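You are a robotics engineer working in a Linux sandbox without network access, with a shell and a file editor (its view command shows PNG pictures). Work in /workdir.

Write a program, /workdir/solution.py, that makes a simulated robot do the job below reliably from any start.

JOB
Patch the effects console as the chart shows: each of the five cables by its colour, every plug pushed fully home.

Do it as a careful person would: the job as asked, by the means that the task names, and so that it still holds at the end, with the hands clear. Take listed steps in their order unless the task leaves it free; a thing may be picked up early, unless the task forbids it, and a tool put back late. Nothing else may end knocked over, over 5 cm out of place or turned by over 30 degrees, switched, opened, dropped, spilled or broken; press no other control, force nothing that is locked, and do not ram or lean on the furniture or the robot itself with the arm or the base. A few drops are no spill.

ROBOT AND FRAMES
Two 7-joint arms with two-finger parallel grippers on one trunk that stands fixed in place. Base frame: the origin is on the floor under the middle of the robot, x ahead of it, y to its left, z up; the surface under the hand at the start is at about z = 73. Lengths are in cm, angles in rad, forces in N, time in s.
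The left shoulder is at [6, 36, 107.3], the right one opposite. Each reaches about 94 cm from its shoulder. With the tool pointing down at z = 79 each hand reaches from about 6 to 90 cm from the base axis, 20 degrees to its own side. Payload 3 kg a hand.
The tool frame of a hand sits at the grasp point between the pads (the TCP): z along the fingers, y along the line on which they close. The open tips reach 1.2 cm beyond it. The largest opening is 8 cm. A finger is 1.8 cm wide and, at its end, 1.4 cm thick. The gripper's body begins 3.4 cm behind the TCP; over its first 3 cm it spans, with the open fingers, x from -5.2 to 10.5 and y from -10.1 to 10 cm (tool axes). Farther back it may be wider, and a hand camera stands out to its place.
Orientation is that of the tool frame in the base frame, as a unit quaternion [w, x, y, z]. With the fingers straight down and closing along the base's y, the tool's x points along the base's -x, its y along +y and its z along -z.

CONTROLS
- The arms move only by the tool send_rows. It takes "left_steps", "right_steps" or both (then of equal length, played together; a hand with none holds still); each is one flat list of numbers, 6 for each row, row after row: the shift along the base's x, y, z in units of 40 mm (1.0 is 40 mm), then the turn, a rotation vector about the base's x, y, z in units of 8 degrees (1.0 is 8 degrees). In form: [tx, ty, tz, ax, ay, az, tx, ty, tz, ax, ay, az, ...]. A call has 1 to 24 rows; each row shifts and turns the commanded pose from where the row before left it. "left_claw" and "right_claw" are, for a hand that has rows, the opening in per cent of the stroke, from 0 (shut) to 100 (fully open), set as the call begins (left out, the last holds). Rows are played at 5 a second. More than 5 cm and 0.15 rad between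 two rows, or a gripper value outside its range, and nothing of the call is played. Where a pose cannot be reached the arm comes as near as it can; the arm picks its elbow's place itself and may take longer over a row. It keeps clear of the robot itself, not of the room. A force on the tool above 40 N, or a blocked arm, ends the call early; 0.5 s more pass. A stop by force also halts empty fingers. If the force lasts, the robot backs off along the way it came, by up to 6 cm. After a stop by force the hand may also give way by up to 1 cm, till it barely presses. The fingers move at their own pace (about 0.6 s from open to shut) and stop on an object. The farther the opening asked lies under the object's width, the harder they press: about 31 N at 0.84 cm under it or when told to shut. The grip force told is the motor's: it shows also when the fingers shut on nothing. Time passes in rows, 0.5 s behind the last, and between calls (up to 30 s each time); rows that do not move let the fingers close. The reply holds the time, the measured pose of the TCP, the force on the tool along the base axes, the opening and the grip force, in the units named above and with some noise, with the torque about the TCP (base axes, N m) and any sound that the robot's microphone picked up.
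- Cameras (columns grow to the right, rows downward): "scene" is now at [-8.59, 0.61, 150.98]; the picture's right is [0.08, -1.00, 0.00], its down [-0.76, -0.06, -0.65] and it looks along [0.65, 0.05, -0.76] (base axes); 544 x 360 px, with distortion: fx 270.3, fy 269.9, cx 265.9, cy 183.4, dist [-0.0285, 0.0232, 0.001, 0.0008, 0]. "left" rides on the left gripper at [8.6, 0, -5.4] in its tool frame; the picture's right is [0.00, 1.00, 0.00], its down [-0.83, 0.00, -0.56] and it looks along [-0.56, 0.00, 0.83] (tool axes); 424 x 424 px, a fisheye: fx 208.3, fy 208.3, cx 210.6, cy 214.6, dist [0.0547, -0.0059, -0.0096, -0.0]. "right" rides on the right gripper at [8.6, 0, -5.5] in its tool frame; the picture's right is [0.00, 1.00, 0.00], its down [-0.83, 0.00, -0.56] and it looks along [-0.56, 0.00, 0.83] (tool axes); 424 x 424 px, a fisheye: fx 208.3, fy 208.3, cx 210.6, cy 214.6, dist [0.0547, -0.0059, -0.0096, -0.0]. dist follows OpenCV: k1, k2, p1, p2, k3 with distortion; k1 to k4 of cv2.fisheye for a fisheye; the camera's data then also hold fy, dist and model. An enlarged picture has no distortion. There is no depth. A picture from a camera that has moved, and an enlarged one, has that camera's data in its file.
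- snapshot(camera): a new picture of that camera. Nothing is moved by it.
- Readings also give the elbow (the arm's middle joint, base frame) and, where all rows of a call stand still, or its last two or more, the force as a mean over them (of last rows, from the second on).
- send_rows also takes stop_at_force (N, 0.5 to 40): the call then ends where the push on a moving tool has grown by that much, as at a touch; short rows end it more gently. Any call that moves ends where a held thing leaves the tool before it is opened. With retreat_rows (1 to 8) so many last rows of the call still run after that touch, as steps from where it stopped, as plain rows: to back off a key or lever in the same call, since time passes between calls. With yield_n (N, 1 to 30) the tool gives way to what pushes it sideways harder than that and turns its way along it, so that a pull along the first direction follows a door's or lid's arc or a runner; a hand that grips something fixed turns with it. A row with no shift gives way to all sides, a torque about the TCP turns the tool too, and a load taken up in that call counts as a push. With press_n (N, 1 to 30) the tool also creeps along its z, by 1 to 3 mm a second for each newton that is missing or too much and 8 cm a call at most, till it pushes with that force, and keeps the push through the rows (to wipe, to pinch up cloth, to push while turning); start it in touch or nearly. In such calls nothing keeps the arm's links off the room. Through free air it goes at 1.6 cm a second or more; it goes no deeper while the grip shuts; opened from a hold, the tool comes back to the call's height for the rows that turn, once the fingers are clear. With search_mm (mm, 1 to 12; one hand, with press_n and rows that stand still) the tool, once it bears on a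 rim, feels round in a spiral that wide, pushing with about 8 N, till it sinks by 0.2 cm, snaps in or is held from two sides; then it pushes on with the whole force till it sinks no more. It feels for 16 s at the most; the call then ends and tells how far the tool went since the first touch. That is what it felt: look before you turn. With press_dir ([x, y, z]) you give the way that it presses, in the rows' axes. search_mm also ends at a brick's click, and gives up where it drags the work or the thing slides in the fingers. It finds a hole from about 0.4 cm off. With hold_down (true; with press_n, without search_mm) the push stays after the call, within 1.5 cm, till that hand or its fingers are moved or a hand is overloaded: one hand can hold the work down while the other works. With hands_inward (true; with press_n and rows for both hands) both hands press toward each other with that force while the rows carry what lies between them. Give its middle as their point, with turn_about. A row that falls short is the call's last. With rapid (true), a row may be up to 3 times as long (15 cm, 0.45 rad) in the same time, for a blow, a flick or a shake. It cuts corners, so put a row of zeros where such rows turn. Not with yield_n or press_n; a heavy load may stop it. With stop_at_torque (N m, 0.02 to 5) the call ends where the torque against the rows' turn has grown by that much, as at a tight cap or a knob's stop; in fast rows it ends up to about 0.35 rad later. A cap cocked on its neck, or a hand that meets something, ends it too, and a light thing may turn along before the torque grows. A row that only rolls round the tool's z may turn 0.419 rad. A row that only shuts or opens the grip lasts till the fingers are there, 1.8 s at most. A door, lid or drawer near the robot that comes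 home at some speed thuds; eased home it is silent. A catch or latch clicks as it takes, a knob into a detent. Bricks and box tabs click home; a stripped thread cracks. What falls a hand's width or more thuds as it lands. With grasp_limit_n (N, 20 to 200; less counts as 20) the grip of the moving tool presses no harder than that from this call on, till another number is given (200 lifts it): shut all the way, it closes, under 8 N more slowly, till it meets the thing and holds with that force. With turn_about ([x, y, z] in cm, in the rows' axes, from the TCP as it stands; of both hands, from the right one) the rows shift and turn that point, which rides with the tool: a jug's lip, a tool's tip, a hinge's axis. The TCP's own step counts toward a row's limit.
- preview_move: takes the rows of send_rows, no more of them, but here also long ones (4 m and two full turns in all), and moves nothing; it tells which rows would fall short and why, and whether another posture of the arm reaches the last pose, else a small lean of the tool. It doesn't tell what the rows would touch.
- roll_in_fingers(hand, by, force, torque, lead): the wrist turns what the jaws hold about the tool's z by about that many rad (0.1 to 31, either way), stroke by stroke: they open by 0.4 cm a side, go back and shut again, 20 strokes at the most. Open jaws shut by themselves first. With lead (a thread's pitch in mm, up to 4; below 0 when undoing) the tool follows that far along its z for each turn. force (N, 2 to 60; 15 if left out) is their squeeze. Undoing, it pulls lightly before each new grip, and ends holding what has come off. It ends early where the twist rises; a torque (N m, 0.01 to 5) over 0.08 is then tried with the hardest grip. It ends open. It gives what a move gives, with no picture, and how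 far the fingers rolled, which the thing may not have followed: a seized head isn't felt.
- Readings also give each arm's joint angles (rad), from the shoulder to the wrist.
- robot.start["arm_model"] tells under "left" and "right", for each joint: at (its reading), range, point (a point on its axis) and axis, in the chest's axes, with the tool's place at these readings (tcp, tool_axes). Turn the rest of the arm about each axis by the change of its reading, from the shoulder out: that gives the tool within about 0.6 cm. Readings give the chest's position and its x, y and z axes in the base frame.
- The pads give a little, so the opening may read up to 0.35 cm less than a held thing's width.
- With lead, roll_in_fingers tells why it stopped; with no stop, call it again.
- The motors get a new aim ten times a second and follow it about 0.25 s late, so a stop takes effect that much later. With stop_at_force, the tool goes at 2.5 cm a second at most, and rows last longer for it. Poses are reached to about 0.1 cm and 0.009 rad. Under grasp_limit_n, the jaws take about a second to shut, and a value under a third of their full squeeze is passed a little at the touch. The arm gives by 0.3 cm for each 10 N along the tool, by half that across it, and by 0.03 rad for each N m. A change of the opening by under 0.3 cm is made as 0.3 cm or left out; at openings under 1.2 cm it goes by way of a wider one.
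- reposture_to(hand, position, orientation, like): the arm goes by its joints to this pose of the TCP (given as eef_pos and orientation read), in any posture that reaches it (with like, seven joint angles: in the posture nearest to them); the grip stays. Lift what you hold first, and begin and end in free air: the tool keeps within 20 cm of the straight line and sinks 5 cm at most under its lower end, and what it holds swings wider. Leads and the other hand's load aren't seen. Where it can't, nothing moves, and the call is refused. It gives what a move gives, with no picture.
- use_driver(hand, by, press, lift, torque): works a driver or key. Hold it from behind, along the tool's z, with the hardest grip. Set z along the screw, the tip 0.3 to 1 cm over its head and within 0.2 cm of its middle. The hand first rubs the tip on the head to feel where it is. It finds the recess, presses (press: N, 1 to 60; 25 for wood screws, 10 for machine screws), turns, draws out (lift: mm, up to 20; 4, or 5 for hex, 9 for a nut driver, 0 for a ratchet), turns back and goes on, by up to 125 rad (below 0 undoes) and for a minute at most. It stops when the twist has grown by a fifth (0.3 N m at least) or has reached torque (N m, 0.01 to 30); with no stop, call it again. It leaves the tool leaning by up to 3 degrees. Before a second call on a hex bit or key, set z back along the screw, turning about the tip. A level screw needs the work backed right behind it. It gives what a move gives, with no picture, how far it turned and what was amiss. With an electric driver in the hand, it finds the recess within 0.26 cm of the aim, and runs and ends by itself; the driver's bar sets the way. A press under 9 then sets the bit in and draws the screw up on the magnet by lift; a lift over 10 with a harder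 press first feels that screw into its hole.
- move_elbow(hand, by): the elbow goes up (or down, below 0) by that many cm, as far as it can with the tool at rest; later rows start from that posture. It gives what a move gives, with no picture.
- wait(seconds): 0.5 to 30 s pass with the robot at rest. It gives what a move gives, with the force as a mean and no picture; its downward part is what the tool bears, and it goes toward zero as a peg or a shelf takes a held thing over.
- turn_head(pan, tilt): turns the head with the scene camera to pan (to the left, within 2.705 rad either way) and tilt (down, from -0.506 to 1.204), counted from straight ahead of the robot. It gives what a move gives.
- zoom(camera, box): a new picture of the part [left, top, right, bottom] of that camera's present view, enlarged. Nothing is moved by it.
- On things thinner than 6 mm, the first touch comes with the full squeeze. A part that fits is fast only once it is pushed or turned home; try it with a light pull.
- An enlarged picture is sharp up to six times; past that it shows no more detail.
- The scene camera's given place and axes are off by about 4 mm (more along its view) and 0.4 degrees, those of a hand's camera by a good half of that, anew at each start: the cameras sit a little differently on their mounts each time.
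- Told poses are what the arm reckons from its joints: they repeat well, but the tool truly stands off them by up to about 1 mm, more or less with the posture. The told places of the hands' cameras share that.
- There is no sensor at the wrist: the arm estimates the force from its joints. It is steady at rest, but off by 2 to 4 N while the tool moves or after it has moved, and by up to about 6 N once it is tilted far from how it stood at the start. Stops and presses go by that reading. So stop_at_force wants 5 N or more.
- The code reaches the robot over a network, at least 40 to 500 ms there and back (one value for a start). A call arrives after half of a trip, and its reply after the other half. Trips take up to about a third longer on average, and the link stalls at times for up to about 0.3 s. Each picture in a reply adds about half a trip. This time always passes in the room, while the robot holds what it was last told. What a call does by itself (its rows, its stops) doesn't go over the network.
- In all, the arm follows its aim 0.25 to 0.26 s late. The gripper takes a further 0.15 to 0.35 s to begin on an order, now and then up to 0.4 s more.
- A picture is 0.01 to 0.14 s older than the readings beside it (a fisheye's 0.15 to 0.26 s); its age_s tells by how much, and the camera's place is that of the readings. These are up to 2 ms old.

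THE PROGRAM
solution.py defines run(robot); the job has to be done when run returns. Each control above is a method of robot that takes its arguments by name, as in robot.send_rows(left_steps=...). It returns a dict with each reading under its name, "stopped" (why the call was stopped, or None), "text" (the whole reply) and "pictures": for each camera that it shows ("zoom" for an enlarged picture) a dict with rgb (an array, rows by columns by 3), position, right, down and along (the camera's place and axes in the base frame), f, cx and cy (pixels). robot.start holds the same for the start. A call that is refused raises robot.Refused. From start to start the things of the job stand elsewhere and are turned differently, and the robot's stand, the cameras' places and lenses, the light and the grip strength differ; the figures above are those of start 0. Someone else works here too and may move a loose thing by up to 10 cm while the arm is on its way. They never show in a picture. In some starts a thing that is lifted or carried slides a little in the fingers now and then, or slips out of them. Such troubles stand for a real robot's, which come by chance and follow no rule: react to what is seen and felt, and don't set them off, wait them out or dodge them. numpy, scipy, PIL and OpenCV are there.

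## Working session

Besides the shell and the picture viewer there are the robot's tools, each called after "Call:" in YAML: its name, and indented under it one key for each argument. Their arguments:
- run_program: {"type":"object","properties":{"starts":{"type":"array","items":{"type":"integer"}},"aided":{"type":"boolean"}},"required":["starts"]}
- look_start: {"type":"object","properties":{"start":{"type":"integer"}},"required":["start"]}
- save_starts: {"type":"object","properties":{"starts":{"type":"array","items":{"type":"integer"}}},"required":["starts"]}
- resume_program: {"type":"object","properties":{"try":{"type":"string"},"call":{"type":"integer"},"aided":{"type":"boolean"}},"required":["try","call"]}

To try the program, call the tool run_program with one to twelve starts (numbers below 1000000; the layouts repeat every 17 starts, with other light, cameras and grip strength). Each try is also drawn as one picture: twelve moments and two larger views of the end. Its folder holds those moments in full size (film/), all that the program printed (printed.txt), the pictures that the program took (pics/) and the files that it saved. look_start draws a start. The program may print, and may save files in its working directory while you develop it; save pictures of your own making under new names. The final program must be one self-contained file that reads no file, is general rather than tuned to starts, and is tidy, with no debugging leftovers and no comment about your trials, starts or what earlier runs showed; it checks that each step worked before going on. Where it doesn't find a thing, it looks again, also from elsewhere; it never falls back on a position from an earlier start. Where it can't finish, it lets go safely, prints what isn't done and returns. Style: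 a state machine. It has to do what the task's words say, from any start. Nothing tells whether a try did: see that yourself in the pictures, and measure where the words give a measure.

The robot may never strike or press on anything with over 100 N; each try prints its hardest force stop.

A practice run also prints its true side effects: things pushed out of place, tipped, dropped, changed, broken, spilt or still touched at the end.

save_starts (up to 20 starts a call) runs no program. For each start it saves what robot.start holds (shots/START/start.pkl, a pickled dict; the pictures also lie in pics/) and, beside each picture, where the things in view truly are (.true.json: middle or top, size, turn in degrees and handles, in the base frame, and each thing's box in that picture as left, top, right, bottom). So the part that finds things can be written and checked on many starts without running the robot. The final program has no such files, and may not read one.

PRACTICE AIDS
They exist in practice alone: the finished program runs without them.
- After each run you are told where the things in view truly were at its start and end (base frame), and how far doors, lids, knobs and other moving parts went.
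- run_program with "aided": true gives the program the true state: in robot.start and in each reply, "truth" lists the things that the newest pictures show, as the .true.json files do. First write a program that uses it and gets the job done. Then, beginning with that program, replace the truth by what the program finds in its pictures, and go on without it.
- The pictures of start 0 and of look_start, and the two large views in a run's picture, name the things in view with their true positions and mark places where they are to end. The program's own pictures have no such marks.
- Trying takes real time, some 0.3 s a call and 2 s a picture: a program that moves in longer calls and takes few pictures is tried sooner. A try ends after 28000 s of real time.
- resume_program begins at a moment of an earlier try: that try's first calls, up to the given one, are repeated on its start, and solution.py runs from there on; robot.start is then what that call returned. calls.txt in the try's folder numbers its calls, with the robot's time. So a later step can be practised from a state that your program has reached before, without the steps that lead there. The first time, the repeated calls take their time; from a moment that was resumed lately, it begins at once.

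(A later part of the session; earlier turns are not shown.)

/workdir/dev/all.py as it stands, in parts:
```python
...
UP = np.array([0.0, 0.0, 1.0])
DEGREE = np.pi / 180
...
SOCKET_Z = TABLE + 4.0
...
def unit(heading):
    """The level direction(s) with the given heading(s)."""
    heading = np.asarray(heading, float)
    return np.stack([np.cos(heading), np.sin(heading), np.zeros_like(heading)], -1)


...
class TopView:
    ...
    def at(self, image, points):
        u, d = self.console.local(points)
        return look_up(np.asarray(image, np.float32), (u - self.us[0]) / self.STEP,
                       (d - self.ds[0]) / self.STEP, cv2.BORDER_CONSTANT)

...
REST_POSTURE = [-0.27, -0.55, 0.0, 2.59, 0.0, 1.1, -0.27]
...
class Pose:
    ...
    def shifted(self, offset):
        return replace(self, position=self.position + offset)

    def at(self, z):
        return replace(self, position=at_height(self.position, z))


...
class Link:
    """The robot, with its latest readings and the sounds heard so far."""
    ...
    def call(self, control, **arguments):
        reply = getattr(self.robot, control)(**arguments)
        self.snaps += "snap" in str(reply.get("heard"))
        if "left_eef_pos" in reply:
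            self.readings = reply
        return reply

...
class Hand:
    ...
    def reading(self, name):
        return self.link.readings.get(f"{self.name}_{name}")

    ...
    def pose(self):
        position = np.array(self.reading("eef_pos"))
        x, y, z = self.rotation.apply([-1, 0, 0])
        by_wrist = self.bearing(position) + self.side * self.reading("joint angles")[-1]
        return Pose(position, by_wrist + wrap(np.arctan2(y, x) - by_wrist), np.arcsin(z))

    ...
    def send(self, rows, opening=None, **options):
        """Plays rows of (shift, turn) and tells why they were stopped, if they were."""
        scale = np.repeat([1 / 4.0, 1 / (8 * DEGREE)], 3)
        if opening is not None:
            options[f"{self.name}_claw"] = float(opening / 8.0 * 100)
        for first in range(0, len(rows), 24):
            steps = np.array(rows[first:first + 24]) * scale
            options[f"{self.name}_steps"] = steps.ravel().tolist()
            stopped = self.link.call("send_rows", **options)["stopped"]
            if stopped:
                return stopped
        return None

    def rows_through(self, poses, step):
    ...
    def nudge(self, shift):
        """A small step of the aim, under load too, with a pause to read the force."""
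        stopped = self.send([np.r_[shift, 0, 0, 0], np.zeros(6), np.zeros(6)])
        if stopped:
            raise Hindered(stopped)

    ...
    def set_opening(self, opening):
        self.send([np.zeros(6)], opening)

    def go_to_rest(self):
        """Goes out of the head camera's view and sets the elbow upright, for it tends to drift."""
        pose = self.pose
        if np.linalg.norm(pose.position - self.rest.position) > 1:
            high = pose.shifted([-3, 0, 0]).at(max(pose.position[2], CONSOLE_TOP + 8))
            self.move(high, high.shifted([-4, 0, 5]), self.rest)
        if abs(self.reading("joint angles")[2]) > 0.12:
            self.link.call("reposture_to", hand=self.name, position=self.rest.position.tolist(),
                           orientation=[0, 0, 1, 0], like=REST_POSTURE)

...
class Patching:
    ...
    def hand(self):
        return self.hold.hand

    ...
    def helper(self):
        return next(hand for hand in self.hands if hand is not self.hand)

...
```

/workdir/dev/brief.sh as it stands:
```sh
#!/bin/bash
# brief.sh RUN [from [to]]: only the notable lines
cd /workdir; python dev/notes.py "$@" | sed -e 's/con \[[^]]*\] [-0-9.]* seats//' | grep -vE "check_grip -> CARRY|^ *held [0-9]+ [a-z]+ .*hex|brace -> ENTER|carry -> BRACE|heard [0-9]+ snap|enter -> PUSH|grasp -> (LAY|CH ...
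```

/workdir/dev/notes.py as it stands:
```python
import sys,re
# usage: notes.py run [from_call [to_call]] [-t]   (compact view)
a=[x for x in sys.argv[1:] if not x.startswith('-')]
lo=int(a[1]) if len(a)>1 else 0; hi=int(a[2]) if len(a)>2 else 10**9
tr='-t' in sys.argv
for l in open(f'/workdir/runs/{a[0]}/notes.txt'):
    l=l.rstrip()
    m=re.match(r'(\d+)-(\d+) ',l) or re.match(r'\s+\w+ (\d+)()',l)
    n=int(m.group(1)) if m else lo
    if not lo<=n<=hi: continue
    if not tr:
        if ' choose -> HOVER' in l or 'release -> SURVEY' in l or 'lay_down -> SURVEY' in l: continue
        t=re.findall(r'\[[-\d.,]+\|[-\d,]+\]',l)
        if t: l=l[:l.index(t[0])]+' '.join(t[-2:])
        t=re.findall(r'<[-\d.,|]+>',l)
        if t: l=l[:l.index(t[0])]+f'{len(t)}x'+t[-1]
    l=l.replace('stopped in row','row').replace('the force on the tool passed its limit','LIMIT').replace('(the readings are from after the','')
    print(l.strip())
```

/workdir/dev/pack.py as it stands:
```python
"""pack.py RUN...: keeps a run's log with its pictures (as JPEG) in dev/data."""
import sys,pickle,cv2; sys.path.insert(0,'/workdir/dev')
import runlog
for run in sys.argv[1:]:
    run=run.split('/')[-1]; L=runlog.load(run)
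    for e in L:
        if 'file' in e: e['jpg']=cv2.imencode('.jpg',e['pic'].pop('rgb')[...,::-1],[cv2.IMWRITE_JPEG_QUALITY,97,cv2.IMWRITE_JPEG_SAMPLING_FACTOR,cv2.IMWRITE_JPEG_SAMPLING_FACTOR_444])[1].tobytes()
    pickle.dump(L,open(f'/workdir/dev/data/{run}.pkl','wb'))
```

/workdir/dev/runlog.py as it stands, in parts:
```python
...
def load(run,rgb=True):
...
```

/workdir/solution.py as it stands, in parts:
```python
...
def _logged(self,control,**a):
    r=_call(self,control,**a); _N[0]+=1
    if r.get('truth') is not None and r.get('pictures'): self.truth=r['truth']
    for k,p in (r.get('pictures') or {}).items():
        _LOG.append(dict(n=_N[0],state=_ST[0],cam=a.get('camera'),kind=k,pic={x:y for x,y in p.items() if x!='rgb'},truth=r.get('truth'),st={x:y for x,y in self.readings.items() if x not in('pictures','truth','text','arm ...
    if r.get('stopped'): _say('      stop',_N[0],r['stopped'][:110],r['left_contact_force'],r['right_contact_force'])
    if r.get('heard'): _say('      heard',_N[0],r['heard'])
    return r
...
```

```bash
cd /workdir; python dev/pack.py runs/036_*; bash dev/brief.sh 036_start108 640 | head -20; python - <<'EOF'
import pickle,numpy as np
L=pickle.load(open('/workdir/runs/036_start108/log.pkl','rb'))
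for e in L[-8:]:
    if 'st' in e: print(e['n'],e['state'],e['st']['right_joint angles'],e['st']['right_eef_pos'],e['st']['right_elbow'])
print([e['truth'] for e in L if e.get('truth')][-1][:2])
EOF
grep -n "survey -> EXC" runs/036_start108/notes.txt | head -2; grep -B14 -m1 "survey -> EXC" runs/036_start108/notes.txt | cut -c1-200
```

```text
641-640 t1145 recover -> SURVEY
641-643 t1148 survey -> EXC  3:-0.11 4:-0.14 6:-0.11 | o(34,-3,-37) o(39,0,-38)
644-643 t1148 recover -> SURVEY
644-646 t1150 survey -> EXC  3:-0.11 4:-0.14 6:-0.11 | o(34,-3,-37) o(39,0,-38)
647-646 t1150 recover -> SURVEY
647-649 t1153 survey -> EXC  3:-0.11 4:-0.14 6:-0.11 | o(34,-3,-37) o(39,0,-38)
650-649 t1153 recover -> SURVEY
650-652 t1155 survey -> EXC  3:-0.11 4:-0.14 6:-0.11 | o(34,-3,-37) o(39,0,-38)
653-652 t1155 recover -> SURVEY
653-655 t1158 survey -> EXC  3:-0.11 4:-0.14 6:-0.11 | o(34,-3,-37) o(39,0,-38)
656-655 t1158 recover -> SURVEY
656-658 t1160 survey -> EXC  3:-0.11 4:-0.14 6:-0.11 | o(34,-3,-37) o(39,0,-38)
659-662 t1164 release -> UNHOOK
659-662 t1164 give_up -> DONE
[{'name': 'red patch cable', 'centre': [61.4, 12.0, 75.5], 'corners': [[56.3, 8.8, 74.4], [68.8, 5.3, 76.9], [69.9, 17.2, 77.0], [56.9, 16.2, 74.5]], 'top_z': 77.0}, {'name': 'red patch plug', 'centre': [74.0, 16.8, 77.0], 'size': [1.4, 1.4, 8.2], 'yaw': -96.0, 'tilt': 90, 'foot_top_z': [76.3, 77.7]}]
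146:587-589 t1102 survey -> EXC con [73.43, -5.35] -5.6 seats 0:-0.02 1:-0.02 3:-0.11 4:-0.14 5:0.01 6:-0.11 8:0.04 9:0.04 | o(34,-3,-37,0.76) o(39,0,-38,0.76)
148:590-592 t1105 survey -> EXC con [73.43, -5.35] -5.6 seats 0:-0.02 1:-0.02 3:-0.11 4:-0.14 5:0.01 6:-0.11 8:0.04 9:0.04 | o(34,-3,-37,0.76) o(39,0,-38,0.76)
523-525 t976 carry -> BRACE target [-0.03, 0.02, 0.11, -0.11] (np.int64(5), 5)
526-538 t998 brace -> ENTER helper [3.96, -2.28] [-4.6, -5.4, 28.0] <81.93|-0,0> <81.74|0,1> <81.65|0,1> <81.65|0,4> <81.65|-3,11> <81.65|-5,16> <81.65|-5,22> <81.65|-6,25> <81.65|-5,28>
      held 540 white [-0.48, 0.17, 0.1] pitch 0.0 yaw 0.0 | hex [-0.07, 0.0, 0.3]
539-547 t1011 enter -> PUSH  [-2.76,-0.04,0.04|-1,0,-1] [-2.52,-0.03,0.09|-1,1,-1] [-2.25,-0.03,0.06|-1,-0,-1] [-2.04,-0.03,0.06|0,-0,-1] [-1.83,-0.01,0.06|1,-1,-1]
      heard 558 snap
548-559 t1026 push -> RELEASE helper [3.96, -2.28] [-4.4, -5.3, 27.9] [-1.62,-0.03,0.04|5,-1,1] [-1.41,-0.03,0.05|4,-1,1] [-1.16,-0.03,0.06|4,0,0] [-1.01,-0.01,0.06|7,-0,1] [-0.93,-0.06,0.09|9,-2,0] [
560-564 t1042 release -> SURVEY 
565-569 t1047 survey -> CHOOSE con [73.43, -5.35] -5.6 seats 0:-0.02 1:-0.02 3:-0.11 4:-0.14 5:0.01 6:-0.11 8:0.04 9:0.04 | o(34,-3,-37,0.76) o(39,0,-38,0.76)
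570-569 t1047 choose -> HOVER orange u34 -> [33.65, 12.0] right at [25.22, 6.48] head -12 tilt 10 open 2.8 behind 14.2
570-571 t1052 hover -> GRASP orange u34 -> [33.65, 12.0] right at [26.27, 5.69] head -16 tilt 18 open 2.8 behind 13.2
572-575 t1061 grasp -> LAY_DOWN width 0.4
576-577 t1076 lay_down -> RELEASE 
578-582 t1085 release -> UNHOOK 
583-586 t1100 unhook -> SURVEY 
587-589 t1102 survey -> EXC con [73.43, -5.35] -5.6 seats 0:-0.02 1:-0.02 3:-0.11 4:-0.14 5:0.01 6:-0.11 8:0.04 9:0.04 | o(34,-3,-37,0.76) o(39,0,-38,0.76)
```

```bash
cd /workdir; grep -E "choose ->|survey ->" runs/036_start107/notes.txt | sed -E 's/con \[[^]]*\] [-0-9.]* seats//; s/,0\.[0-9]+\)/)/g; s/ tilt 10//; s/ open 2.9//; s/ behind 1.3//; s/ t[0-9]+ / /; s/survey -> CHOOSE//; s/choose -> HOVER//; s/[0-9]+:-?0\.[0-9]+ //g; s/HEX.*//' | cut -c1-140 | head -64
```

```text
14-16    | r(-16,8,-16) r(-10,10,-15) o(29,-1,-6) o(35,0,-8) g(11,10,19) g(17,7,19) p(-4,10,4) p(2,10,3) w(-35,-3,-8) w(-30,-2,-7)
17-16  green u17 -> [28.5, 12.0] right at [16.68, 7.48] head 19
28-32    | r(-16,8,-16) r(-10,10,-16) o(29,-1,-6) o(35,0,-8) g(14,11,32) g(31,11,-6) p(-4,10,5) p(2,9,4) w(-35,-3,-8) w(-30,-2,-8)
33-32  UNTANGLE green u31 -> [23.39, 12.0] right at [30.73, 11.42] head -6
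44-48    | r(-16,8,-15) r(-10,10,-16) o(29,-1,-6) o(35,0,-8) g(13,12,14) g(23,12,1) p(-4,10,5) p(2,9,4) w(-35,-3,-9) w(-30,-2,-8)
49-48  green u23 -> [28.5, 12.0] right at [22.59, 11.97] head 1
60-63    | r(-16,8,-16) r(-10,10,-15) o(29,-1,-6) o(35,0,-7) g(14,12,31) g(31,12,-2) p(-4,10,5) p(2,9,3) w(-35,-3,-9) w(-30,-2,-8)
64-63  UNTANGLE green u31 -> [23.39, 12.0] right at [30.71, 11.65] head -2
75-79    | r(-16,8,-16) r(-10,10,-15) o(29,-1,-6) o(35,0,-8) g(14,13,15) g(23,12,1) p(-4,10,5) p(2,10,4) w(-35,-3,-9) w(-30,-2,-8)
80-79  green u23 -> [28.5, 12.0] right at [22.52, 11.96] head 1
91-94    | r(-16,8,-16) r(-10,10,-15) o(29,-1,-6) o(35,0,-8) g(15,13,30) g(31,12,-1) p(-4,10,4) p(2,9,4) w(-35,-3,-9) w(-30,-2,-8)
95-94  UNTANGLE green u31 -> [23.36, 12.0] right at [30.75, 11.63] head -1
106-110    | r(-16,8,-16) r(-10,10,-15) o(29,-1,-6) o(35,0,-8) g(14,13,15) g(23,12,2) p(-4,10,5) p(2,10,3) w(-35,-3,-9) w(-30,-2,-8)
111-110  green u23 -> [28.5, 12.0] right at [22.59, 11.97] head 2
122-125    | r(-16,8,-16) r(-10,10,-15) o(29,-1,-6) o(35,0,-8) g(15,13,30) g(31,12,-1) p(-4,10,4) p(2,10,3) w(-35,-3,-9) w(-30,-2,-8)
126-125  UNTANGLE green u31 -> [23.37, 12.0] right at [30.62, 11.75] head -1
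137-141    | r(-16,8,-16) r(-10,10,-15) o(29,-1,-6) o(35,0,-8) g(15,13,12) g(23,12,2) p(-4,10,5) p(2,10,4) w(-36,-3,-9) w(-30,-2,-7)
142-141  green u23 -> [28.5, 12.11] right at [22.52, 12.11] head 2
153-156    | r(-16,8,-16) r(-10,10,-15) o(29,-1,-6) o(35,0,-8) g(15,13,29) g(31,12,-1) p(-4,10,4) p(2,9,4) w(-36,-3,-9) w(-30,-2,-8)
157-156  UNTANGLE green u31 -> [23.38, 12.0] right at [30.73, 11.74] head -1
168-172    | r(-16,8,-15) r(-10,10,-16) o(29,-1,-6) o(35,0,-8) g(15,14,13) g(23,12,4) p(-4,10,5) p(2,9,4) w(-35,-3,-9) w(-30,-2,-8)
173-172  green u23 -> [28.5, 12.0] right at [22.52, 11.98] head 4
184-187    | r(-16,8,-16) r(-10,10,-14) o(29,-1,-6) o(35,0,-7) g(15,13,29) g(31,12,-1) p(-4,10,4) p(2,10,3) w(-35,-3,-9) w(-30,-2,-8)
188-187  UNTANGLE green u31 -> [23.35, 12.0] right at [30.72, 11.75] head -1
199-203    | r(-16,8,-16) r(-10,10,-15) o(29,-1,-6) o(35,0,-8) g(15,14,14) g(23,12,5) p(-4,10,4) p(2,9,3) w(-35,-3,-8) w(-30,-2,-8)
204-203  green u23 -> [28.5, 12.0] right at [22.61, 12.0] head 5
215-218    | r(-16,8,-16) r(-10,10,-15) o(29,-1,-6) o(35,0,-8) g(16,14,29) g(31,12,-0) p(-4,10,4) p(2,9,4) w(-35,-3,-9) w(-30,-2,-8)
219-218  UNTANGLE green u31 -> [23.38, 12.0] right at [30.63, 11.76] head -0
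230-234    | r(-16,8,-16) r(-10,10,-15) o(29,-1,-6) o(35,0,-7) g(15,14,13) g(23,12,4) p(-4,10,5) p(2,10,3) w(-35,-3,-9) w(-30,-2,-8)
235-234  green u23 -> [28.5, 12.0] right at [22.62, 11.98] head 4
246-249    | r(-16,8,-16) r(-10,10,-15) o(29,-1,-6) o(35,0,-7) g(16,14,29) g(31,12,-1) p(-4,10,5) p(2,10,4) w(-35,-3,-9) w(-30,-2,-7)
250-249  UNTANGLE green u31 -> [23.38, 12.0] right at [30.64, 11.76] head -1
261-265    | r(-16,8,-16) r(-10,10,-16) o(29,-1,-6) o(35,0,-8) g(15,14,14) g(23,12,4) p(-4,10,5) p(2,10,4) w(-35,-3,-8) w(-29,-2,-7)
266-265  green u23 -> [28.5, 12.0] right at [22.65, 11.93] head 4
277-280    | r(-16,8,-15) r(-10,10,-15) o(29,-1,-7) o(35,0,-7) g(16,14,29) g(31,12,-1) p(-4,10,4) p(2,10,3) w(-35,-3,-9) w(-30,-2,-8)
281-280  UNTANGLE green u31 -> [23.38, 12.0] right at [30.71, 11.7] head -1
292-296    | r(-16,8,-16) r(-10,10,-15) o(29,-1,-6) o(35,0,-8) g(15,14,14) g(23,12,4) p(-4,10,5) p(2,10,4) w(-35,-3,-9) w(-30,-2,-7)
297-296  green u23 -> [28.5, 12.0] right at [22.6, 11.9] head 4
308-311    | r(-16,8,-16) r(-10,10,-15) o(29,-1,-6) o(35,0,-7) g(16,14,29) g(31,12,-1) p(-4,10,5) p(2,10,4) w(-36,-3,-9) w(-30,-2,-7)
312-311  UNTANGLE green u31 -> [23.36, 12.0] right at [30.68, 11.62] head -1
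323-327    | r(-16,8,-16) r(-10,10,-16) o(29,-1,-6) o(35,0,-8) g(15,14,13) g(23,12,4) p(-4,10,5) p(2,10,4) w(-35,-3,-9) w(-30,-2,-8)
328-327  green u23 -> [28.5, 12.03] right at [22.59, 12.03] head 4
339-342    | r(-16,8,-16) r(-10,10,-16) o(29,-1,-6) o(35,0,-7) g(16,14,29) g(31,12,-1) p(-4,10,5) p(2,9,3) w(-36,-3,-9) w(-30,-2,-8)
343-342  UNTANGLE green u31 -> [23.4, 12.0] right at [30.74, 11.67] head -1
354-358    | r(-16,8,-16) r(-10,10,-15) o(29,-1,-6) o(35,0,-7) g(15,14,14) g(23,12,6) p(-4,10,5) p(2,10,3) w(-35,-3,-9) w(-30,-2,-8)
359-358  green u23 -> [28.5, 12.0] right at [22.66, 11.87] head 6
370-373    | r(-16,8,-16) r(-10,10,-14) o(29,-1,-6) o(35,0,-8) g(16,14,29) g(31,12,-1) p(-4,10,5) p(2,9,4) w(-36,-3,-9) w(-30,-2,-8)
374-373  UNTANGLE green u31 -> [23.37, 12.0] right at [30.64, 11.87] head -1
385-389    | r(-16,8,-15) r(-10,10,-15) o(29,-1,-6) o(35,0,-8) g(15,14,13) g(23,12,5) p(-4,10,4) p(2,10,4) w(-35,-3,-9) w(-30,-2,-8)
390-389  green u23 -> [28.5, 12.0] right at [22.54, 11.99] head 5
401-404    | r(-16,8,-15) r(-10,10,-15) o(29,-1,-6) o(35,0,-7) g(16,14,29) g(31,12,-0) p(-4,10,5) p(2,10,4) w(-35,-3,-9) w(-30,-2,-7)
405-404  UNTANGLE green u31 -> [23.37, 12.0] right at [30.64, 11.9] head -0
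416-420    | r(-16,8,-16) r(-10,10,-15) o(29,-1,-6) o(35,0,-7) g(15,14,13) g(23,12,5) p(-4,10,5) p(2,9,4) w(-35,-3,-9) w(-30,-2,-7)
421-420  green u23 -> [28.5, 12.0] right at [22.64, 12.0] head 5
432-435    | r(-16,8,-16) r(-10,10,-16) o(29,-1,-6) o(35,0,-8) g(16,14,29) g(31,12,-1) p(-4,10,5) p(2,9,4) w(-35,-3,-8) w(-30,-2,-8)
436-435  UNTANGLE green u31 -> [23.38, 12.0] right at [30.75, 11.85] head -1
447-451    | r(-16,8,-16) r(-10,10,-16) o(29,-1,-6) o(35,0,-8) g(15,14,13) g(23,12,5) p(-4,10,5) p(2,9,4) w(-35,-3,-9) w(-30,-2,-8)
452-451  green u23 -> [28.5, 12.0] right at [22.62, 12.0] head 5
463-466    | r(-16,8,-16) r(-10,10,-15) o(29,-1,-6) o(35,0,-8) g(16,14,29) g(31,12,-1) p(-4,10,4) p(2,10,3) w(-35,-3,-9) w(-30,-2,-7)
467-466  green u16 -> [22.0, 14.09] right at [15.8, 14.09] head 29
478-482    | r(-16,8,-16) r(-10,10,-15) o(29,-1,-6) o(35,0,-8) g(22,14,4) g(31,12,-2) p(-4,10,5) p(2,9,4) w(-35,-3,-9) w(-30,-2,-8)
483-482  purple u2 -> 9 right at [1.85, 9.49] head 4
537-540   | r(-16,8,-16) r(-10,10,-15) o(29,-1,-6) o(35,0,-8) g(22,14,4) g(31,12,-2) p(-3,10,44) w(-35,-3,-9) w(-30,-2,-8)
541-540  purple u-3 -> 6 right at [-2.67, 9.94] head 44
```

```bash
cd /workdir; cat > dev/exp12.py <<'EOF'

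def run(robot):
    link=Link(robot); hand=Hand(link,'right')
    def say(t): print(t,np.round(hand.pose.position,1),round(hand.pose.heading/DEGREE),round(hand.pose.tilt/DEGREE),hand.reading('joint angles'),hand.reading('elbow'))
    print([j['range'] for j in robot.start.get('arm_model',{}).get('right',{}).get('joints',[])] if 'arm_model' in robot.start else '')
    say('start'); hand.set_opening(2.2); pose=hand.pose; inw=unit(-5.6*DEGREE)
    high=pose.shifted(-4*inw).at(SOCKET_Z+19)
    for name,poses in (('up',[pose.shifted(2*UP)]),('high',[pose.shifted(3.5*UP),high]),('r1',[high.shifted([-3,0,0])]),('r2',[high.shifted([-7,0,5])]),('rest',[hand.rest])):
        rows=hand.rows_through(poses,4.0); r=link.call('send_rows',right_steps=(np.array(rows)*np.repeat([1/4.0,1/(8*DEGREE)],3)).ravel().tolist())
        say(name); print('   ',r['text'][:260].replace('\n',' '))
    try:
        link.call("reposture_to", hand='right', position=hand.rest.position.tolist(), orientation=[0, 0, 1, 0], like=REST_POSTURE); say('reposture')
    except robot.Refused as e: print(e)
EOF
cat dev/all.py dev/exp12.py > solution.py
bash dev/brief.sh 036_start115 | grep -vE "release -> SURVEY|hover -> GRASP" | cut -c1-150 | head -70; grep -oE "^[0-9-]+ t[0-9]+ survey -> CHOOSE con \[[^]]*\] [-0-9.]+" runs/036_start115/notes.txt | awk '{print $1,$7,$8,$9}' | tr '\n' ';'
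```

```text
8-13 t29 calibrate -> SURVEY shift [-1.1, 0.58, 0.0]
14-16 t29 survey -> CHOOSE   | r(-15,10,-21) r(-9,13,-18) o(23,6,-12) o(29,10,-13) g(12,12,27) g(17,9,27) p(-1,13,37) p(4,10,38) w(-27,11,18) w(-21,9,
28-32 t72 survey -> CHOOSE   | r(-15,10,-21) r(-9,13,-18) o(27,10,19) o(42,12,-16) g(12,12,27) g(17,9,28) p(-1,13,37) p(3,10,38) w(-27,11,17) w(-21,9,
44-48 t113 survey -> CHOOSE   | r(-15,10,-21) r(-9,13,-18) o(35,12,-3) o(42,12,-9) g(12,12,27) g(17,9,28) p(-1,13,37) p(3,10,38) w(-27,11,18) w(-21,9,
60-64 t157 survey -> CHOOSE   | r(-15,10,-21) r(-9,13,-18) o(35,12,-3) o(42,12,-9) g(12,12,30) g(29,12,-10) p(-1,13,37) p(4,10,38) w(-27,11,18) w(-21,
76-80 t201 survey -> CHOOSE   | r(-15,10,-21) r(-9,13,-18) o(35,12,-3) o(42,12,-9) g(22,12,-1) g(29,12,-8) p(-1,13,37) p(3,10,38) w(-27,11,17) w(-21,9
131-135 t310 survey -> CHOOSE  9:0.13 | r(-15,10,-21) r(-9,13,-18) o(35,12,-3) o(42,12,-9) g(22,12,-0) g(29,12,-7) p(-1,13,48) w(-27,11,18) w(-21,9,18
191-195 t424 survey -> CHOOSE  9:0.13 | r(-15,10,-21) r(-9,13,-18) o(35,12,-3) o(42,12,-9) g(22,12,-1) g(29,12,-7) w(-27,11,17) w(-21,9,17)
207-211 t465 survey -> CHOOSE  9:0.13 | r(-15,10,-21) r(-9,13,-18) o(35,12,-3) o(42,12,-9) g(22,12,-0) g(29,12,-7) w(-37,12,11) w(-23,10,-19)
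223-226 t504 survey -> CHOOSE  9:0.13 | r(-15,10,-22) r(-9,13,-18) o(35,12,-3) o(42,12,-9) g(22,12,-1) g(29,12,-7) w(-37,12,7) w(-30,12,1)
280-284 t616 survey -> CHOOSE  9:0.13 | r(-10,12,-39) o(35,12,-3) o(42,12,-9) g(22,12,-1) g(29,12,-7) w(-37,12,7) w(-30,12,1)
noseat 349 3 [1.05, 0.45] 0.37
347-351 t745 survey -> CHOOSE  0:0.10 9:0.13 | o(33,22,-14) o(40,23,-20) g(20,20,-13) g(27,21,-18) w(-38,8,-4) w(-31,9,-9)
352-351 t745 choose -> GET_BEHIND
noseat 353 3 [1.13, 1.76] 0.35
stop 355 row 9 (left hand): guard [0.1, -0.2, 0.6]
352-359 t763 get_behind -> BRACE
360-373 t788 brace -> PRESS_HOME helper [11.94, -2.39] [-4.1, -0.8, 29.0] 10x<81.61|-4,29>
374-374 t789 press_home -> PUSH helper [11.94, -2.39] [-4.0, -0.7, 28.8]
noseat 395 3 [0.91, 1.7] 0.39
393-397 t832 survey -> CHOOSE  9:0.16 | o(33,22,-14) o(40,23,-20) g(20,20,-13) g(27,21,-18) w(-38,8,-4) w(-31,9,-9)
398-397 t832 choose -> GET_BEHIND
noseat 399 3 [2.76, 0.99] 0.39
398-402 t845 get_behind -> RELEASE
406-410 t861 survey -> CHOOSE  0:0.10 9:0.16 | r(-10,2,-3) o(33,22,-14) o(40,23,-20) g(20,20,-13) g(27,21,-18) w(-38,8,-4) w(-31,9,-9)
413-415 t875 grasp -> RELEASE width 0.0
419-423 t892 survey -> CHOOSE  0:0.10 9:0.16 | r(-10,2,-3) o(33,22,-14) o(40,23,-20) g(20,20,-13) g(27,21,-18) w(-38,8,-4) w(-31,9,-9)
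424-425 t899 hover -> SURVEY
426-429 t903 survey -> CHOOSE  9:0.16 | r(-10,2,-3) o(33,22,-14) o(40,23,-20) g(20,20,-14) g(27,21,-18) w(-38,8,-4) w(-31,9,-9)
432-434 t917 grasp -> RELEASE width 0.0
438-442 t935 survey -> CHOOSE  0:0.10 9:0.16 | r(-10,2,-3) o(33,22,-14) o(40,23,-20) g(20,20,-14) g(27,21,-18) w(-38,8,-4) w(-31,9,-9)
445-447 t949 grasp -> RELEASE width 0.0
451-455 t966 survey -> CHOOSE  0:0.10 9:0.16 | r(-11,3,180) o(33,22,-14) o(40,23,-20) g(20,20,-13) g(27,21,-18) w(-38,8,-4) w(-31,9,-9)
511-514 t1085 survey -> CHOOSE  0:0.10 9:0.16 | r(-11,2,-3) o(33,22,-14) o(40,23,-20) g(20,20,-83) w(-38,8,-4) w(-31,9,-9)
567-570 t1193 survey -> CHOOSE  0:0.10 9:0.16 | r(-11,3,171) o(33,22,-14) o(40,23,-20) w(-38,8,-4) w(-31,9,-9) HEX 0*:0.19 1:0.64 2:0.61 3:0.36 4:0.89
626-630 t1318 survey -> CHOOSE  0:0.10 9:0.16 | r(-11,2,-6) o(33,22,-14) o(40,23,-20) w(-27,13,56)
681-685 t1424 survey -> CHOOSE  0:0.10 9:0.16 | r(-11,2,-10) o(33,22,-13) o(40,23,-20)
stop 691 row 4 (left hand): guard [0.3, 0.7, -0.4]
688-691 t1440 grasp -> EXC width 0.38
692-691 t1440 recover -> LAY_DOWN
stop 692 row 1 (left hand): guard [0.6, 0.4, 0.7]
692-692 t1441 lay_down -> EXC
693-694 t1448 recover -> RELEASE
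698-701 t1463 survey -> CHOOSE  0:0.10 1:0.10 9:0.16 | r(-11,5,-18) o(33,22,-13) o(40,23,-20)
held 708 None
708-708 t1480 check_grip -> LEVEL
709-711 t1493 level -> CHECK_GRIP
held 715 None
713-715 t1497 carry -> LEVEL target [0.08, 0.11, 0.4, -0.14] (np.int64(7), 7)
716-718 t1508 level -> CHECK_GRIP
held 719 None
719-719 t1508 check_grip -> LEVEL
720-719 t1508 level -> LAY_DOWN
725-729 t1533 survey -> CHOOSE  0:0.10 9:0.16 | r(-9,13,-44) o(33,22,-13) o(40,23,-20)
741-745 t1577 survey -> CHOOSE  0:0.10 1:0.10 9:0.16 | r(-9,8,-29) o(33,22,-14) o(40,23,-20)
806-810 t1697 survey -> CHOOSE  0:0.10 1:0.10 9:0.13 | o(33,22,-13) o(40,23,-20)
861-865 t1808 survey -> CHOOSE  0:0.10 1:0.10 9:0.13 | o(28,22,-90)
917-920 t1916 survey -> CHOOSE  0:0.10 1:0.10 9:0.13 |  HEX 0*:0.19 1*:0.20 2:0.62 3*:0.22 4*:0.17 5*:0.29 6*:0.21 7*:0.19 8*:0.27 9*:0.23 10*:0.23 11
921-920 t1916 choose -> DONE
14-16 [71.51, 4.01] -2.3;28-32 [71.51, 4.0] -2.3;44-48 [71.51, 4.0] -2.3;60-64 [71.51, 4.01] -2.3;76-80 [71.51, 4.0] -2.3;131-135 [71.52, 4.01] -2.3;191-195 [71.52, 4.0] -2.3;207-211 [71.52, 4.0] -2.3;223-226 [71.52, 4.01] -2.3;280-284 [71.53, 4.0] -2.3;347-351 [74.98, 5.05] 8.9;393-397 [74.98, 5.06] 8.9;406-410 [74.98, 5.06] 8.9;419-423 [74.99, 5.06] 8.9;426-429 [74.99, 5.05] 8.9;438-442 [74.99, 5.05] 8.9;451-455 [74.98, 5.05] 8.9;511-514 [74.99, 5.06] 8.9;567-570 [74.99, 5.06] 8.9;626-630 [74.99, 5.04] 8.9;681-685 [74.99, 5.03] 8.9;698-701 [74.99, 5.05] 8.9;725-729 [75.0, 5.05] 8.9;741-745 [74.99, 5.05] 8.9;806-810 [75.0, 5.03] 8.9;861-865 [75.0, 5.04] 8.9;917-920 [75.0, 5.05] 8.9;
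```

Call:
resume_program:
  try: "036_start108"
  call: 577
  aided: true

```text
start 108: the program ran to its end; ended at 1092 s after 7 calls; force stops 0; side effects: none; picture: runs/037_start108/film.png
truly, at the start (base frame, cm): red patch cable middle [49.8, -1.7, 73.3]; red patch plug middle [60.8, 4.7, 73.7], turned -74.0 degrees; red patch plug middle [62.5, -1.1, 73.7], turned -74.0 degrees; white patch cable middle [46.7, 14.1, 73.3]; white patch plug middle [58.6, 18.6, 73.7], turned -83.0 degrees; white patch plug middle [59.3, 12.6, 73.7], turned -83.0 degrees; green patch cable middle [47.5, -29.7, 73.3]; green patch plug middle [57.3, -21.5, 73.7], turned -64.0 degrees; green patch plug middle [59.9, -26.9, 73.7], turned -64.0 degrees; purple patch cable middle [47.4, -13.2, 73.3]; purple patch plug middle [59.9, -10.6, 73.7], turned -92.0 degrees; purple patch plug middle [59.7, -16.6, 73.7], turned -92.0 degrees; orange patch cable middle [62.2, -34.4, 73.3]; orange patch plug middle [73.7, -39.9, 73.7], turned -129.0 degrees; orange patch plug middle [69.9, -44.6, 73.7], turned -129.0 degrees; effects console middle [78.4, -5.8, 76.7], turned -96.0 degrees
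truly, at the end (base frame, cm): red patch cable middle [61.4, 12.0, 75.5]; red patch plug middle [74.0, 16.8, 77.0], turned -96.0 degrees; red patch plug middle [72.9, 4.9, 77.0], turned -96.0 degrees; white patch cable middle [60.9, 8.0, 75.8]; white patch plug middle [73.6, 12.8, 77.0], turned -96.0 degrees; white patch plug middle [72.5, 0.9, 77.0], turned -96.0 degrees; green patch cable middle [59.3, -7.8, 75.6]; green patch plug middle [72.0, -3.1, 77.0], turned -96.0 degrees; green patch plug middle [70.8, -15.0, 77.0], turned -96.0 degrees; purple patch cable middle [59.0, -11.8, 75.4]; purple patch plug middle [71.7, -7.1, 77.0], turned -96.0 degrees; purple patch plug middle [70.4, -19.0, 77.0], turned -96.0 degrees; orange patch cable middle [43.1, -39.7, 73.3]; orange patch plug middle [53.9, -36.0, 73.7], turned -87.0 degrees; orange patch plug middle [56.4, -38.8, 73.7], turned -76.0 degrees
[]
start [ 41.4 -36.   74.6] -5 18 [0.244, 0.522, -0.23, 2.889, -0.117, -0.564, 0.265] [28.5, -32.31, 130.69]
up [ 41.3 -36.   76.5] -5 18 [0.239, 0.426, -0.241, 2.927, -0.133, -0.51, 0.255] [26.2, -33.11, 132.82]
    time_s: 1078.8 left_eef_pos: [42.07, 46.01, 107.94] left_orientation: [-0.002, 0.001, 1.0, 0.002] left_contact_force: [0.6, 1.1, -0.3] left_ft_torque: [-0.07, 0.14, 0.06] left_width: 3.65 left_finger_force: 0.2 left_joint angles: [-0.265, -0.545, -0.003, 2.583
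high [ 40.  -35.8  84.1] -5 18 [-1.068, 0.044, 1.246, 3.039, 0.527, -0.241, -0.269] [14.82, -35.79, 138.8]
    time_s: 1081.9 left_eef_pos: [42.06, 46.02, 107.95] left_orientation: [-0.002, 0.001, 1.0, 0.002] left_contact_force: [0.6, 0.4, -0.6] left_ft_torque: [-0.02, 0.08, -0.06] left_width: 3.65 left_finger_force: 0.0 left_joint angles: [-0.264, -0.545, -0.003, 2.58
r1 [ 34.4 -35.6  96. ] -5 18 [-2.271, 0.433, 2.585, 2.759, 2.45, -0.572, -2.171] [4.9, -44.1, 138.89]
    time_s: 1084.6 left_eef_pos: [42.08, 46.01, 107.95] left_orientation: [-0.002, 0.001, 1.0, 0.002] left_contact_force: [0.4, 1.0, 0.4] left_ft_torque: [-0.07, 0.13, 0.03] left_width: 3.65 left_finger_force: 0.2 left_joint angles: [-0.264, -0.545, -0.003, 2.583,
r2 [ 33.  -35.6  97.8] -5 18 [-2.635, 0.445, 2.857, 2.737, 2.733, -0.571, -2.503] [1.5, -41.21, 139.23]
    time_s: 1085.6 left_eef_pos: [42.07, 46.03, 107.95] left_orientation: [-0.002, 0.001, 1.0, 0.002] left_contact_force: [-0.1, 1.0, -0.9] left_ft_torque: [-0.13, 0.0, 0.07] left_width: 3.65 left_finger_force: 0.0 left_joint angles: [-0.264, -0.545, -0.003, 2.583
rest [ 33.1 -35.8  97.8] -5 17 [-2.656, 0.433, 2.852, 2.723, 2.765, -0.572, -2.564] [1.72, -40.91, 139.3]
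    time_s: 1086.4 left_eef_pos: [42.07, 46.03, 107.94] left_orientation: [-0.002, 0.001, 1.0, 0.002] left_contact_force: [-0.4, 0.7, 0.2] left_ft_torque: [-0.1, -0.08, 0.03] left_width: 3.65 left_finger_force: 0.0 left_joint angles: [-0.265, -0.545, -0.003, 2.583
reposture [ 42. -46. 108.] 0 0 [-0.262, -0.55, -0.009, 2.587, -0.003, 1.101, -0.269] [-3.2, -33.6, 138.49]
```

```bash
cd /workdir; python - <<'EOF'
import re
L=open('/workdir/runs/036_start115/notes.txt').read().split('\n')
on=False
for l in L:
    if l.startswith('227-226'): on=True
    if l.startswith('352-359'): break
    if on: print(l[:1300])
EOF
```

```text
227-226 t504 choose -> HOVER red u-15 -> 0 left at [-15.04, 10.4] head -22 tilt 10 open 2.9 behind 1.3
227-228 t510 hover -> GRASP red u-15 -> 0 left at [-15.17, 10.45] head -22 tilt 10 open 2.9 behind 1.3
229-232 t520 grasp -> CHECK_GRIP width 1.26
233-233 t520 check_grip -> CARRY 
234-236 t526 carry -> BRACE target [0.04, 0.1, 0.41, -0.09] (np.int64(4), 4)
237-250 t554 brace -> ENTER helper [-0.03, -2.3] [-2.9, -5.0, 30.3] <81.92|-0,3> <81.79|-0,3> <81.65|-0,4> <81.62|-1,7> <81.62|-3,11> <81.62|-3,17> <81.62|-5,22> <81.62|-4,26> <81.62|-5,29> <81.62|-3,30>
      held 252 red [-0.36, -0.11, 0.4] pitch 0.4 yaw -0.5 | hex [-0.05, 0.08, 0.43]
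251-259 t568 enter -> PUSH  [-2.79,0.02,0.08|-0,-0,0] [-2.48,0.02,0.02|-1,1,-0] [-2.20,-0.01,0.06|-1,0,-1] [-2.00,0.01,0.07|-1,1,-0] [-1.71,0.01,0.03|-1,0,0]
      heard 273 snap
260-274 t592 push -> RELEASE helper [-0.03, -2.3] [-2.8, -4.9, 30.2] [-1.55,0.02,0.03|3,-0,2] [-1.38,-0.01,0.05|4,-0,0] [-1.12,0.01,0.04|6,-1,2] [-1.11,0.01,0.05|12,-1,3] [-1.10,0.01,0.05|14,-1,2] [-1.09,0.01,0.06|17,-0,1] [-0.79,-0.00,0.04|11,2,-3]* [-0.79,-0.00,0.03|19,1,2] [-0.57,0.04,0.01|16,-0,0]* [-0.37,0.01,0.01|12,1,0]* [-0.32,0.04,0.02|14,1,1] [-0.20,0.05,0.06|14,0,-0] [-0.05,0.05,0.04|14,0,-1] [0.10,0.07,0.05|14,0,0] [0.10,0.07,0.04|4,0,-3]
275-279 t611 release -> SURVEY 
280-284 t616 survey -> CHOOSE con [71.53, 4.0] -2.3 seats 0:0.07 6:-0.02 9:0.13 | r(-10,12,-39,0.86) o(35,12,-3,0.85) o(42,12,-9,0.82) g(22,12,-1,0.81) g(29,12,-7,0.84) w(-37,12,7,0.86) w(-30,12,1,0.85)
285-284 t616 choose -> HOVER red u-10 -> 3 left at [-9.51, 12.35] head -39 tilt 10 open 2.9 behind 1.3
285-286 t622 hover -> GRASP red u-10 -> 3 left at [-9.76, 12.26] head -41 tilt 10 open 2.9 behind 1.3
287-290 t632 grasp -> CHECK_GRIP width 1.26
291-291 t632 check_grip -> CARRY 
292-294 t637 carry -> BRACE target [0.03, 0.16, 0.4, -0.15] (np.int64(7), 7)
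295-307 t662 brace -> ENTER helper [11.98, -2.33] [-6.1, -4.5, 29.2] <81.93|-2,2> <81.76|-1,1> <81.62|-2,2> <81.62|-2,5> <81.61|-5,12> <81.62|-4,16> <81.62|-7,23> <81.62|-5,26> <81.62|-6,29>
      held 309 red [-0.22, -0.07, 0.36] pitch 0.4 yaw 0.0 | hex [-0.05, 0.1, 0.45]
308-316 t676 enter -> PUSH  [-2.75,0.03,0.03|-0,0,0] [-2.49,-0.00,0.06|-1,0,0] [-2.22,0.00,0.04|-1,1,-0] [-2.05,-0.04,-0.00|1,1,-2] [-1.77,-0.02,0.01|2,0,-2]
317-341 t722 push -> RELEASE helper [12.17, -3.29] [-0.4, 1.5, -0.9] [-1.49,0.02,-0.00|3,-1,0] [-1.22,-0.26,-0.13|3,-4,0] [-1.22,-0.25,-0.13|11,-3,2] [-1.21,-0.26,-0.14|13,-1,1] [-1.20,-0.26,-0.15|16,-1,1] [-1.10,-0.28,-0.13|14,-1,2]* [-1.10,-0.29,-0.15|17,-0,2] [-0.84,-0.40,-0.13|14,-1,-1]* [-0.84,-0.41,-0.14|18,-1,-1] [-0.68,-0.42,-0.15|17,-2,1]* [-0.58,-0.43,-0.15|18,-1,-1]* [-0.46,-0.45,-0.12|14,-2,-1]* [-0.46,-0.46,-0.12|20,-1,0] [0.07,-0.69,-0.08|9,-4,-1]* [0.07,-0.69,-0.08|14,-3,0] [0.07,-0.69,-0.08|17,-2,1] [0.19,-0.73,-0.06|15,-0,1]* [0.32,-0.72,-0.03|15,0,1]* [0.42,-0.76,-0.01|15,0,1]* [0.56,-0.76,-0.00|18,-1,1]* [0.67,-0.77,-0.00|16,-2,1]* [0.82,-0.79,-0.00|16,-0,-1]* [0.82,-0.80,0.01|5,1,-3] [0.81,-0.80,0.01|3,1,-5] [0.81,-0.81,0.01|2,1,-2]
342-346 t739 release -> SURVEY 
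      noseat 349 3 [1.05, 0.45] 0.37
347-351 t745 survey -> CHOOSE con [74.98, 5.05] 8.9 seats 0:0.10 3:0.00 6:-0.05 9:0.13 | o(33,22,-14,0.84) o(40,23,-20,0.83) g(20,20,-13,0.84) g(27,21,-18,0.83) w(-38,8,-4,0.85) w(-31,9,-9,0.84)
352-351 t745 choose -> GET_BEHIND 
      noseat 353 3 [1.13, 1.76] 0.35
      stop 355 stopped in row 9 (left hand): the force on the tool changed by as much as was asked; the commanded pose now li [-0.2, 0.5, -1.0] [0.1, -0.2, 0.6]
```

```bash
cd /workdir; python dev/runlog.py 036_start115 3 460 284 286 293 295 310 349; ls runs/036_start115/film
```

```text
00_0s.png
01_52s.png
02_109s.png
03_174s.png
04_281s.png
05_446s.png
06_696s.png
07_910s.png
08_1123s.png
09_1312s.png
10_1621s.png
11_1918s.png
```

View /tmp/m.png

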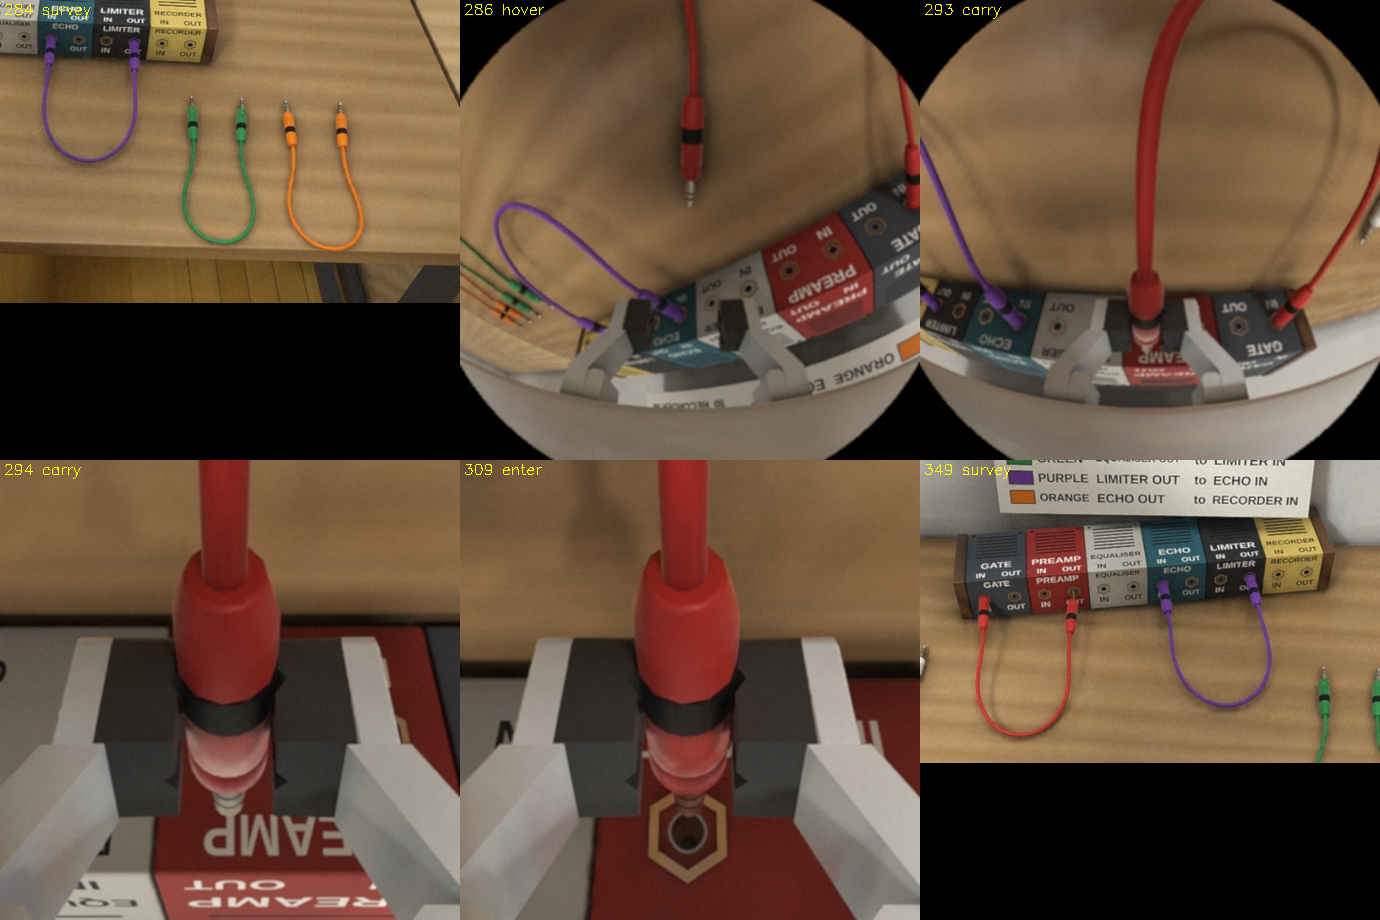

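```bash
cd /workdir; sed -n 314,320p runs/036_start115/calls.txt; cat > dev/exp13.py <<'EOF'

def run(robot):
    link=Link(robot); hand=Hand(link,'left'); helper=Hand(link,'right'); inw=unit(-2.45*DEGREE)
    def say(t):
        r=link.call('snapshot',camera='scene'); c=[x for x in r['truth'] if 'console' in x['name']] or [x for x in link.call('snapshot',camera='right')['truth'] if 'console' in x['name']]
        print(t,link.readings['time_s'],np.round(hand.pose.position,2),hand.force,np.round(helper.pose.position,2),helper.force,[(x['centre'],x['yaw']) for x in c])
    say('start'); hand.nudge(np.zeros(3)); say('still')
    for k in range(3): hand.nudge(0.25*inw); say('step')
EOF
cat dev/all.py dev/exp13.py > solution.py
```

```text
314 673.1 s send_rows
315 674.6 s send_rows
316 676.1 s send_rows
317 677.5 s send_rows
318 679.5 s send_rows
319 680.9 s send_rows
320 682.3 s send_rows
```

Call:
resume_program:
  try: "036_start115"
  call: 317
  aided: true

```text
start 115: the program ran to its end; ended at 687 s after 9 calls; force stops 0; side effects: patch red cable b is still touched; picture: runs/038_start115/film.png
truly, at the start (base frame, cm): red patch cable middle [50.3, 20.8, 73.6]; red patch plug middle [63.1, 18.9, 73.7], turned -113.0 degrees; red patch plug middle [60.5, 13.4, 73.7], turned -110.0 degrees; white patch cable middle [51.4, 25.4, 73.3]; white patch plug middle [62.5, 31.6, 73.7], turned -75.0 degrees; white patch plug middle [64.1, 25.8, 73.7], turned -75.0 degrees; green patch cable middle [50.4, -15.2, 73.3]; green patch plug middle [60.1, -7.1, 73.7], turned -65.0 degrees; green patch plug middle [62.9, -12.4, 73.7], turned -64.0 degrees; purple patch cable middle [51.2, -3.3, 73.3]; purple patch plug middle [59.4, 6.4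, 73.7], turned -54.0 degrees; purple patch plug middle [63.0, 1.6, 73.7], turned -54.0 degrees; orange patch cable middle [51.8, -18.2, 73.7]; orange patch plug middle [65.4, -19.1, 73.7], turned -104.0 degrees; orange patch plug middle [61.7, -24.8, 73.7], turned -105.0 degrees; effects console middle [76.8, 3.9, 76.7], turned -92.0 degrees
truly, at the end (base frame, cm): red patch cable middle [57.5, 19.4, 75.4]; red patch plug middle [69.5, 26.4, 77.0], turned -80.0 degrees; red patch plug middle [69.7, 14.6, 76.9], turned -86.0 degrees; white patch cable middle [49.9, 37.4, 73.3]; white patch plug middle [62.4, 41.3, 73.7], turned -84.0 degrees; white patch plug middle [62.1, 34.3, 73.7], turned -91.0 degrees; green patch cable middle [47.5, -19.7, 73.3]; green patch plug middle [59.8, -17.6, 73.7], turned -94.0 degrees; green patch plug middle [59.8, -24.3, 73.7], turned -99.0 degrees; purple patch cable middle [62.7, -5.2, 75.5]; purple patch plug middle [73.7, 2.7, 77.0], turned -80.0 degrees; purple patch plug middle [75.6, -9.1, 77.0], turned -80.0 degrees; orange patch cable middle [46.9, -32.8, 73.3]; orange patch plug middle [59.3, -30.6, 73.7], turned -94.0 degrees; orange patch plug middle [59.2, -37.7, 73.7], turned -101.0 degrees; effects console middle [79.7, 5.8, 76.7], turned -80.0 degrees
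start 677.5 [67.69 14.26 77.89] [-2.36  1.58 -1.42] [73.37 -8.05 81.6 ] [-5.85 -4.66 28.97] [([79.7, 5.8, 76.7], -80.0)]
still 680.0 [67.97 14.51 77.76] [ 3.73  2.44 -2.99] [74.33 -8.28 82.84] [-0.3  -0.26 -1.04] [([79.7, 5.8, 76.7], -80.0)]
step 682.0 [67.96 14.51 77.76] [-2.6   4.7  -1.29] [74.32 -8.27 82.85] [-0.31 -0.29 -1.06] [([79.7, 5.8, 76.7], -80.0)]
step 683.9 [67.97 14.51 77.76] [-11.64   5.88   1.21] [74.3  -8.27 82.87] [-0.3  -0.31 -1.05] [([79.7, 5.8, 76.7], -80.0)]
step 685.8 [67.97 14.51 77.74] [-17.35   6.51   2.92] [74.29 -8.28 82.89] [-0.3  -0.35 -1.04] [([79.7, 5.8, 76.7], -80.0)]
```

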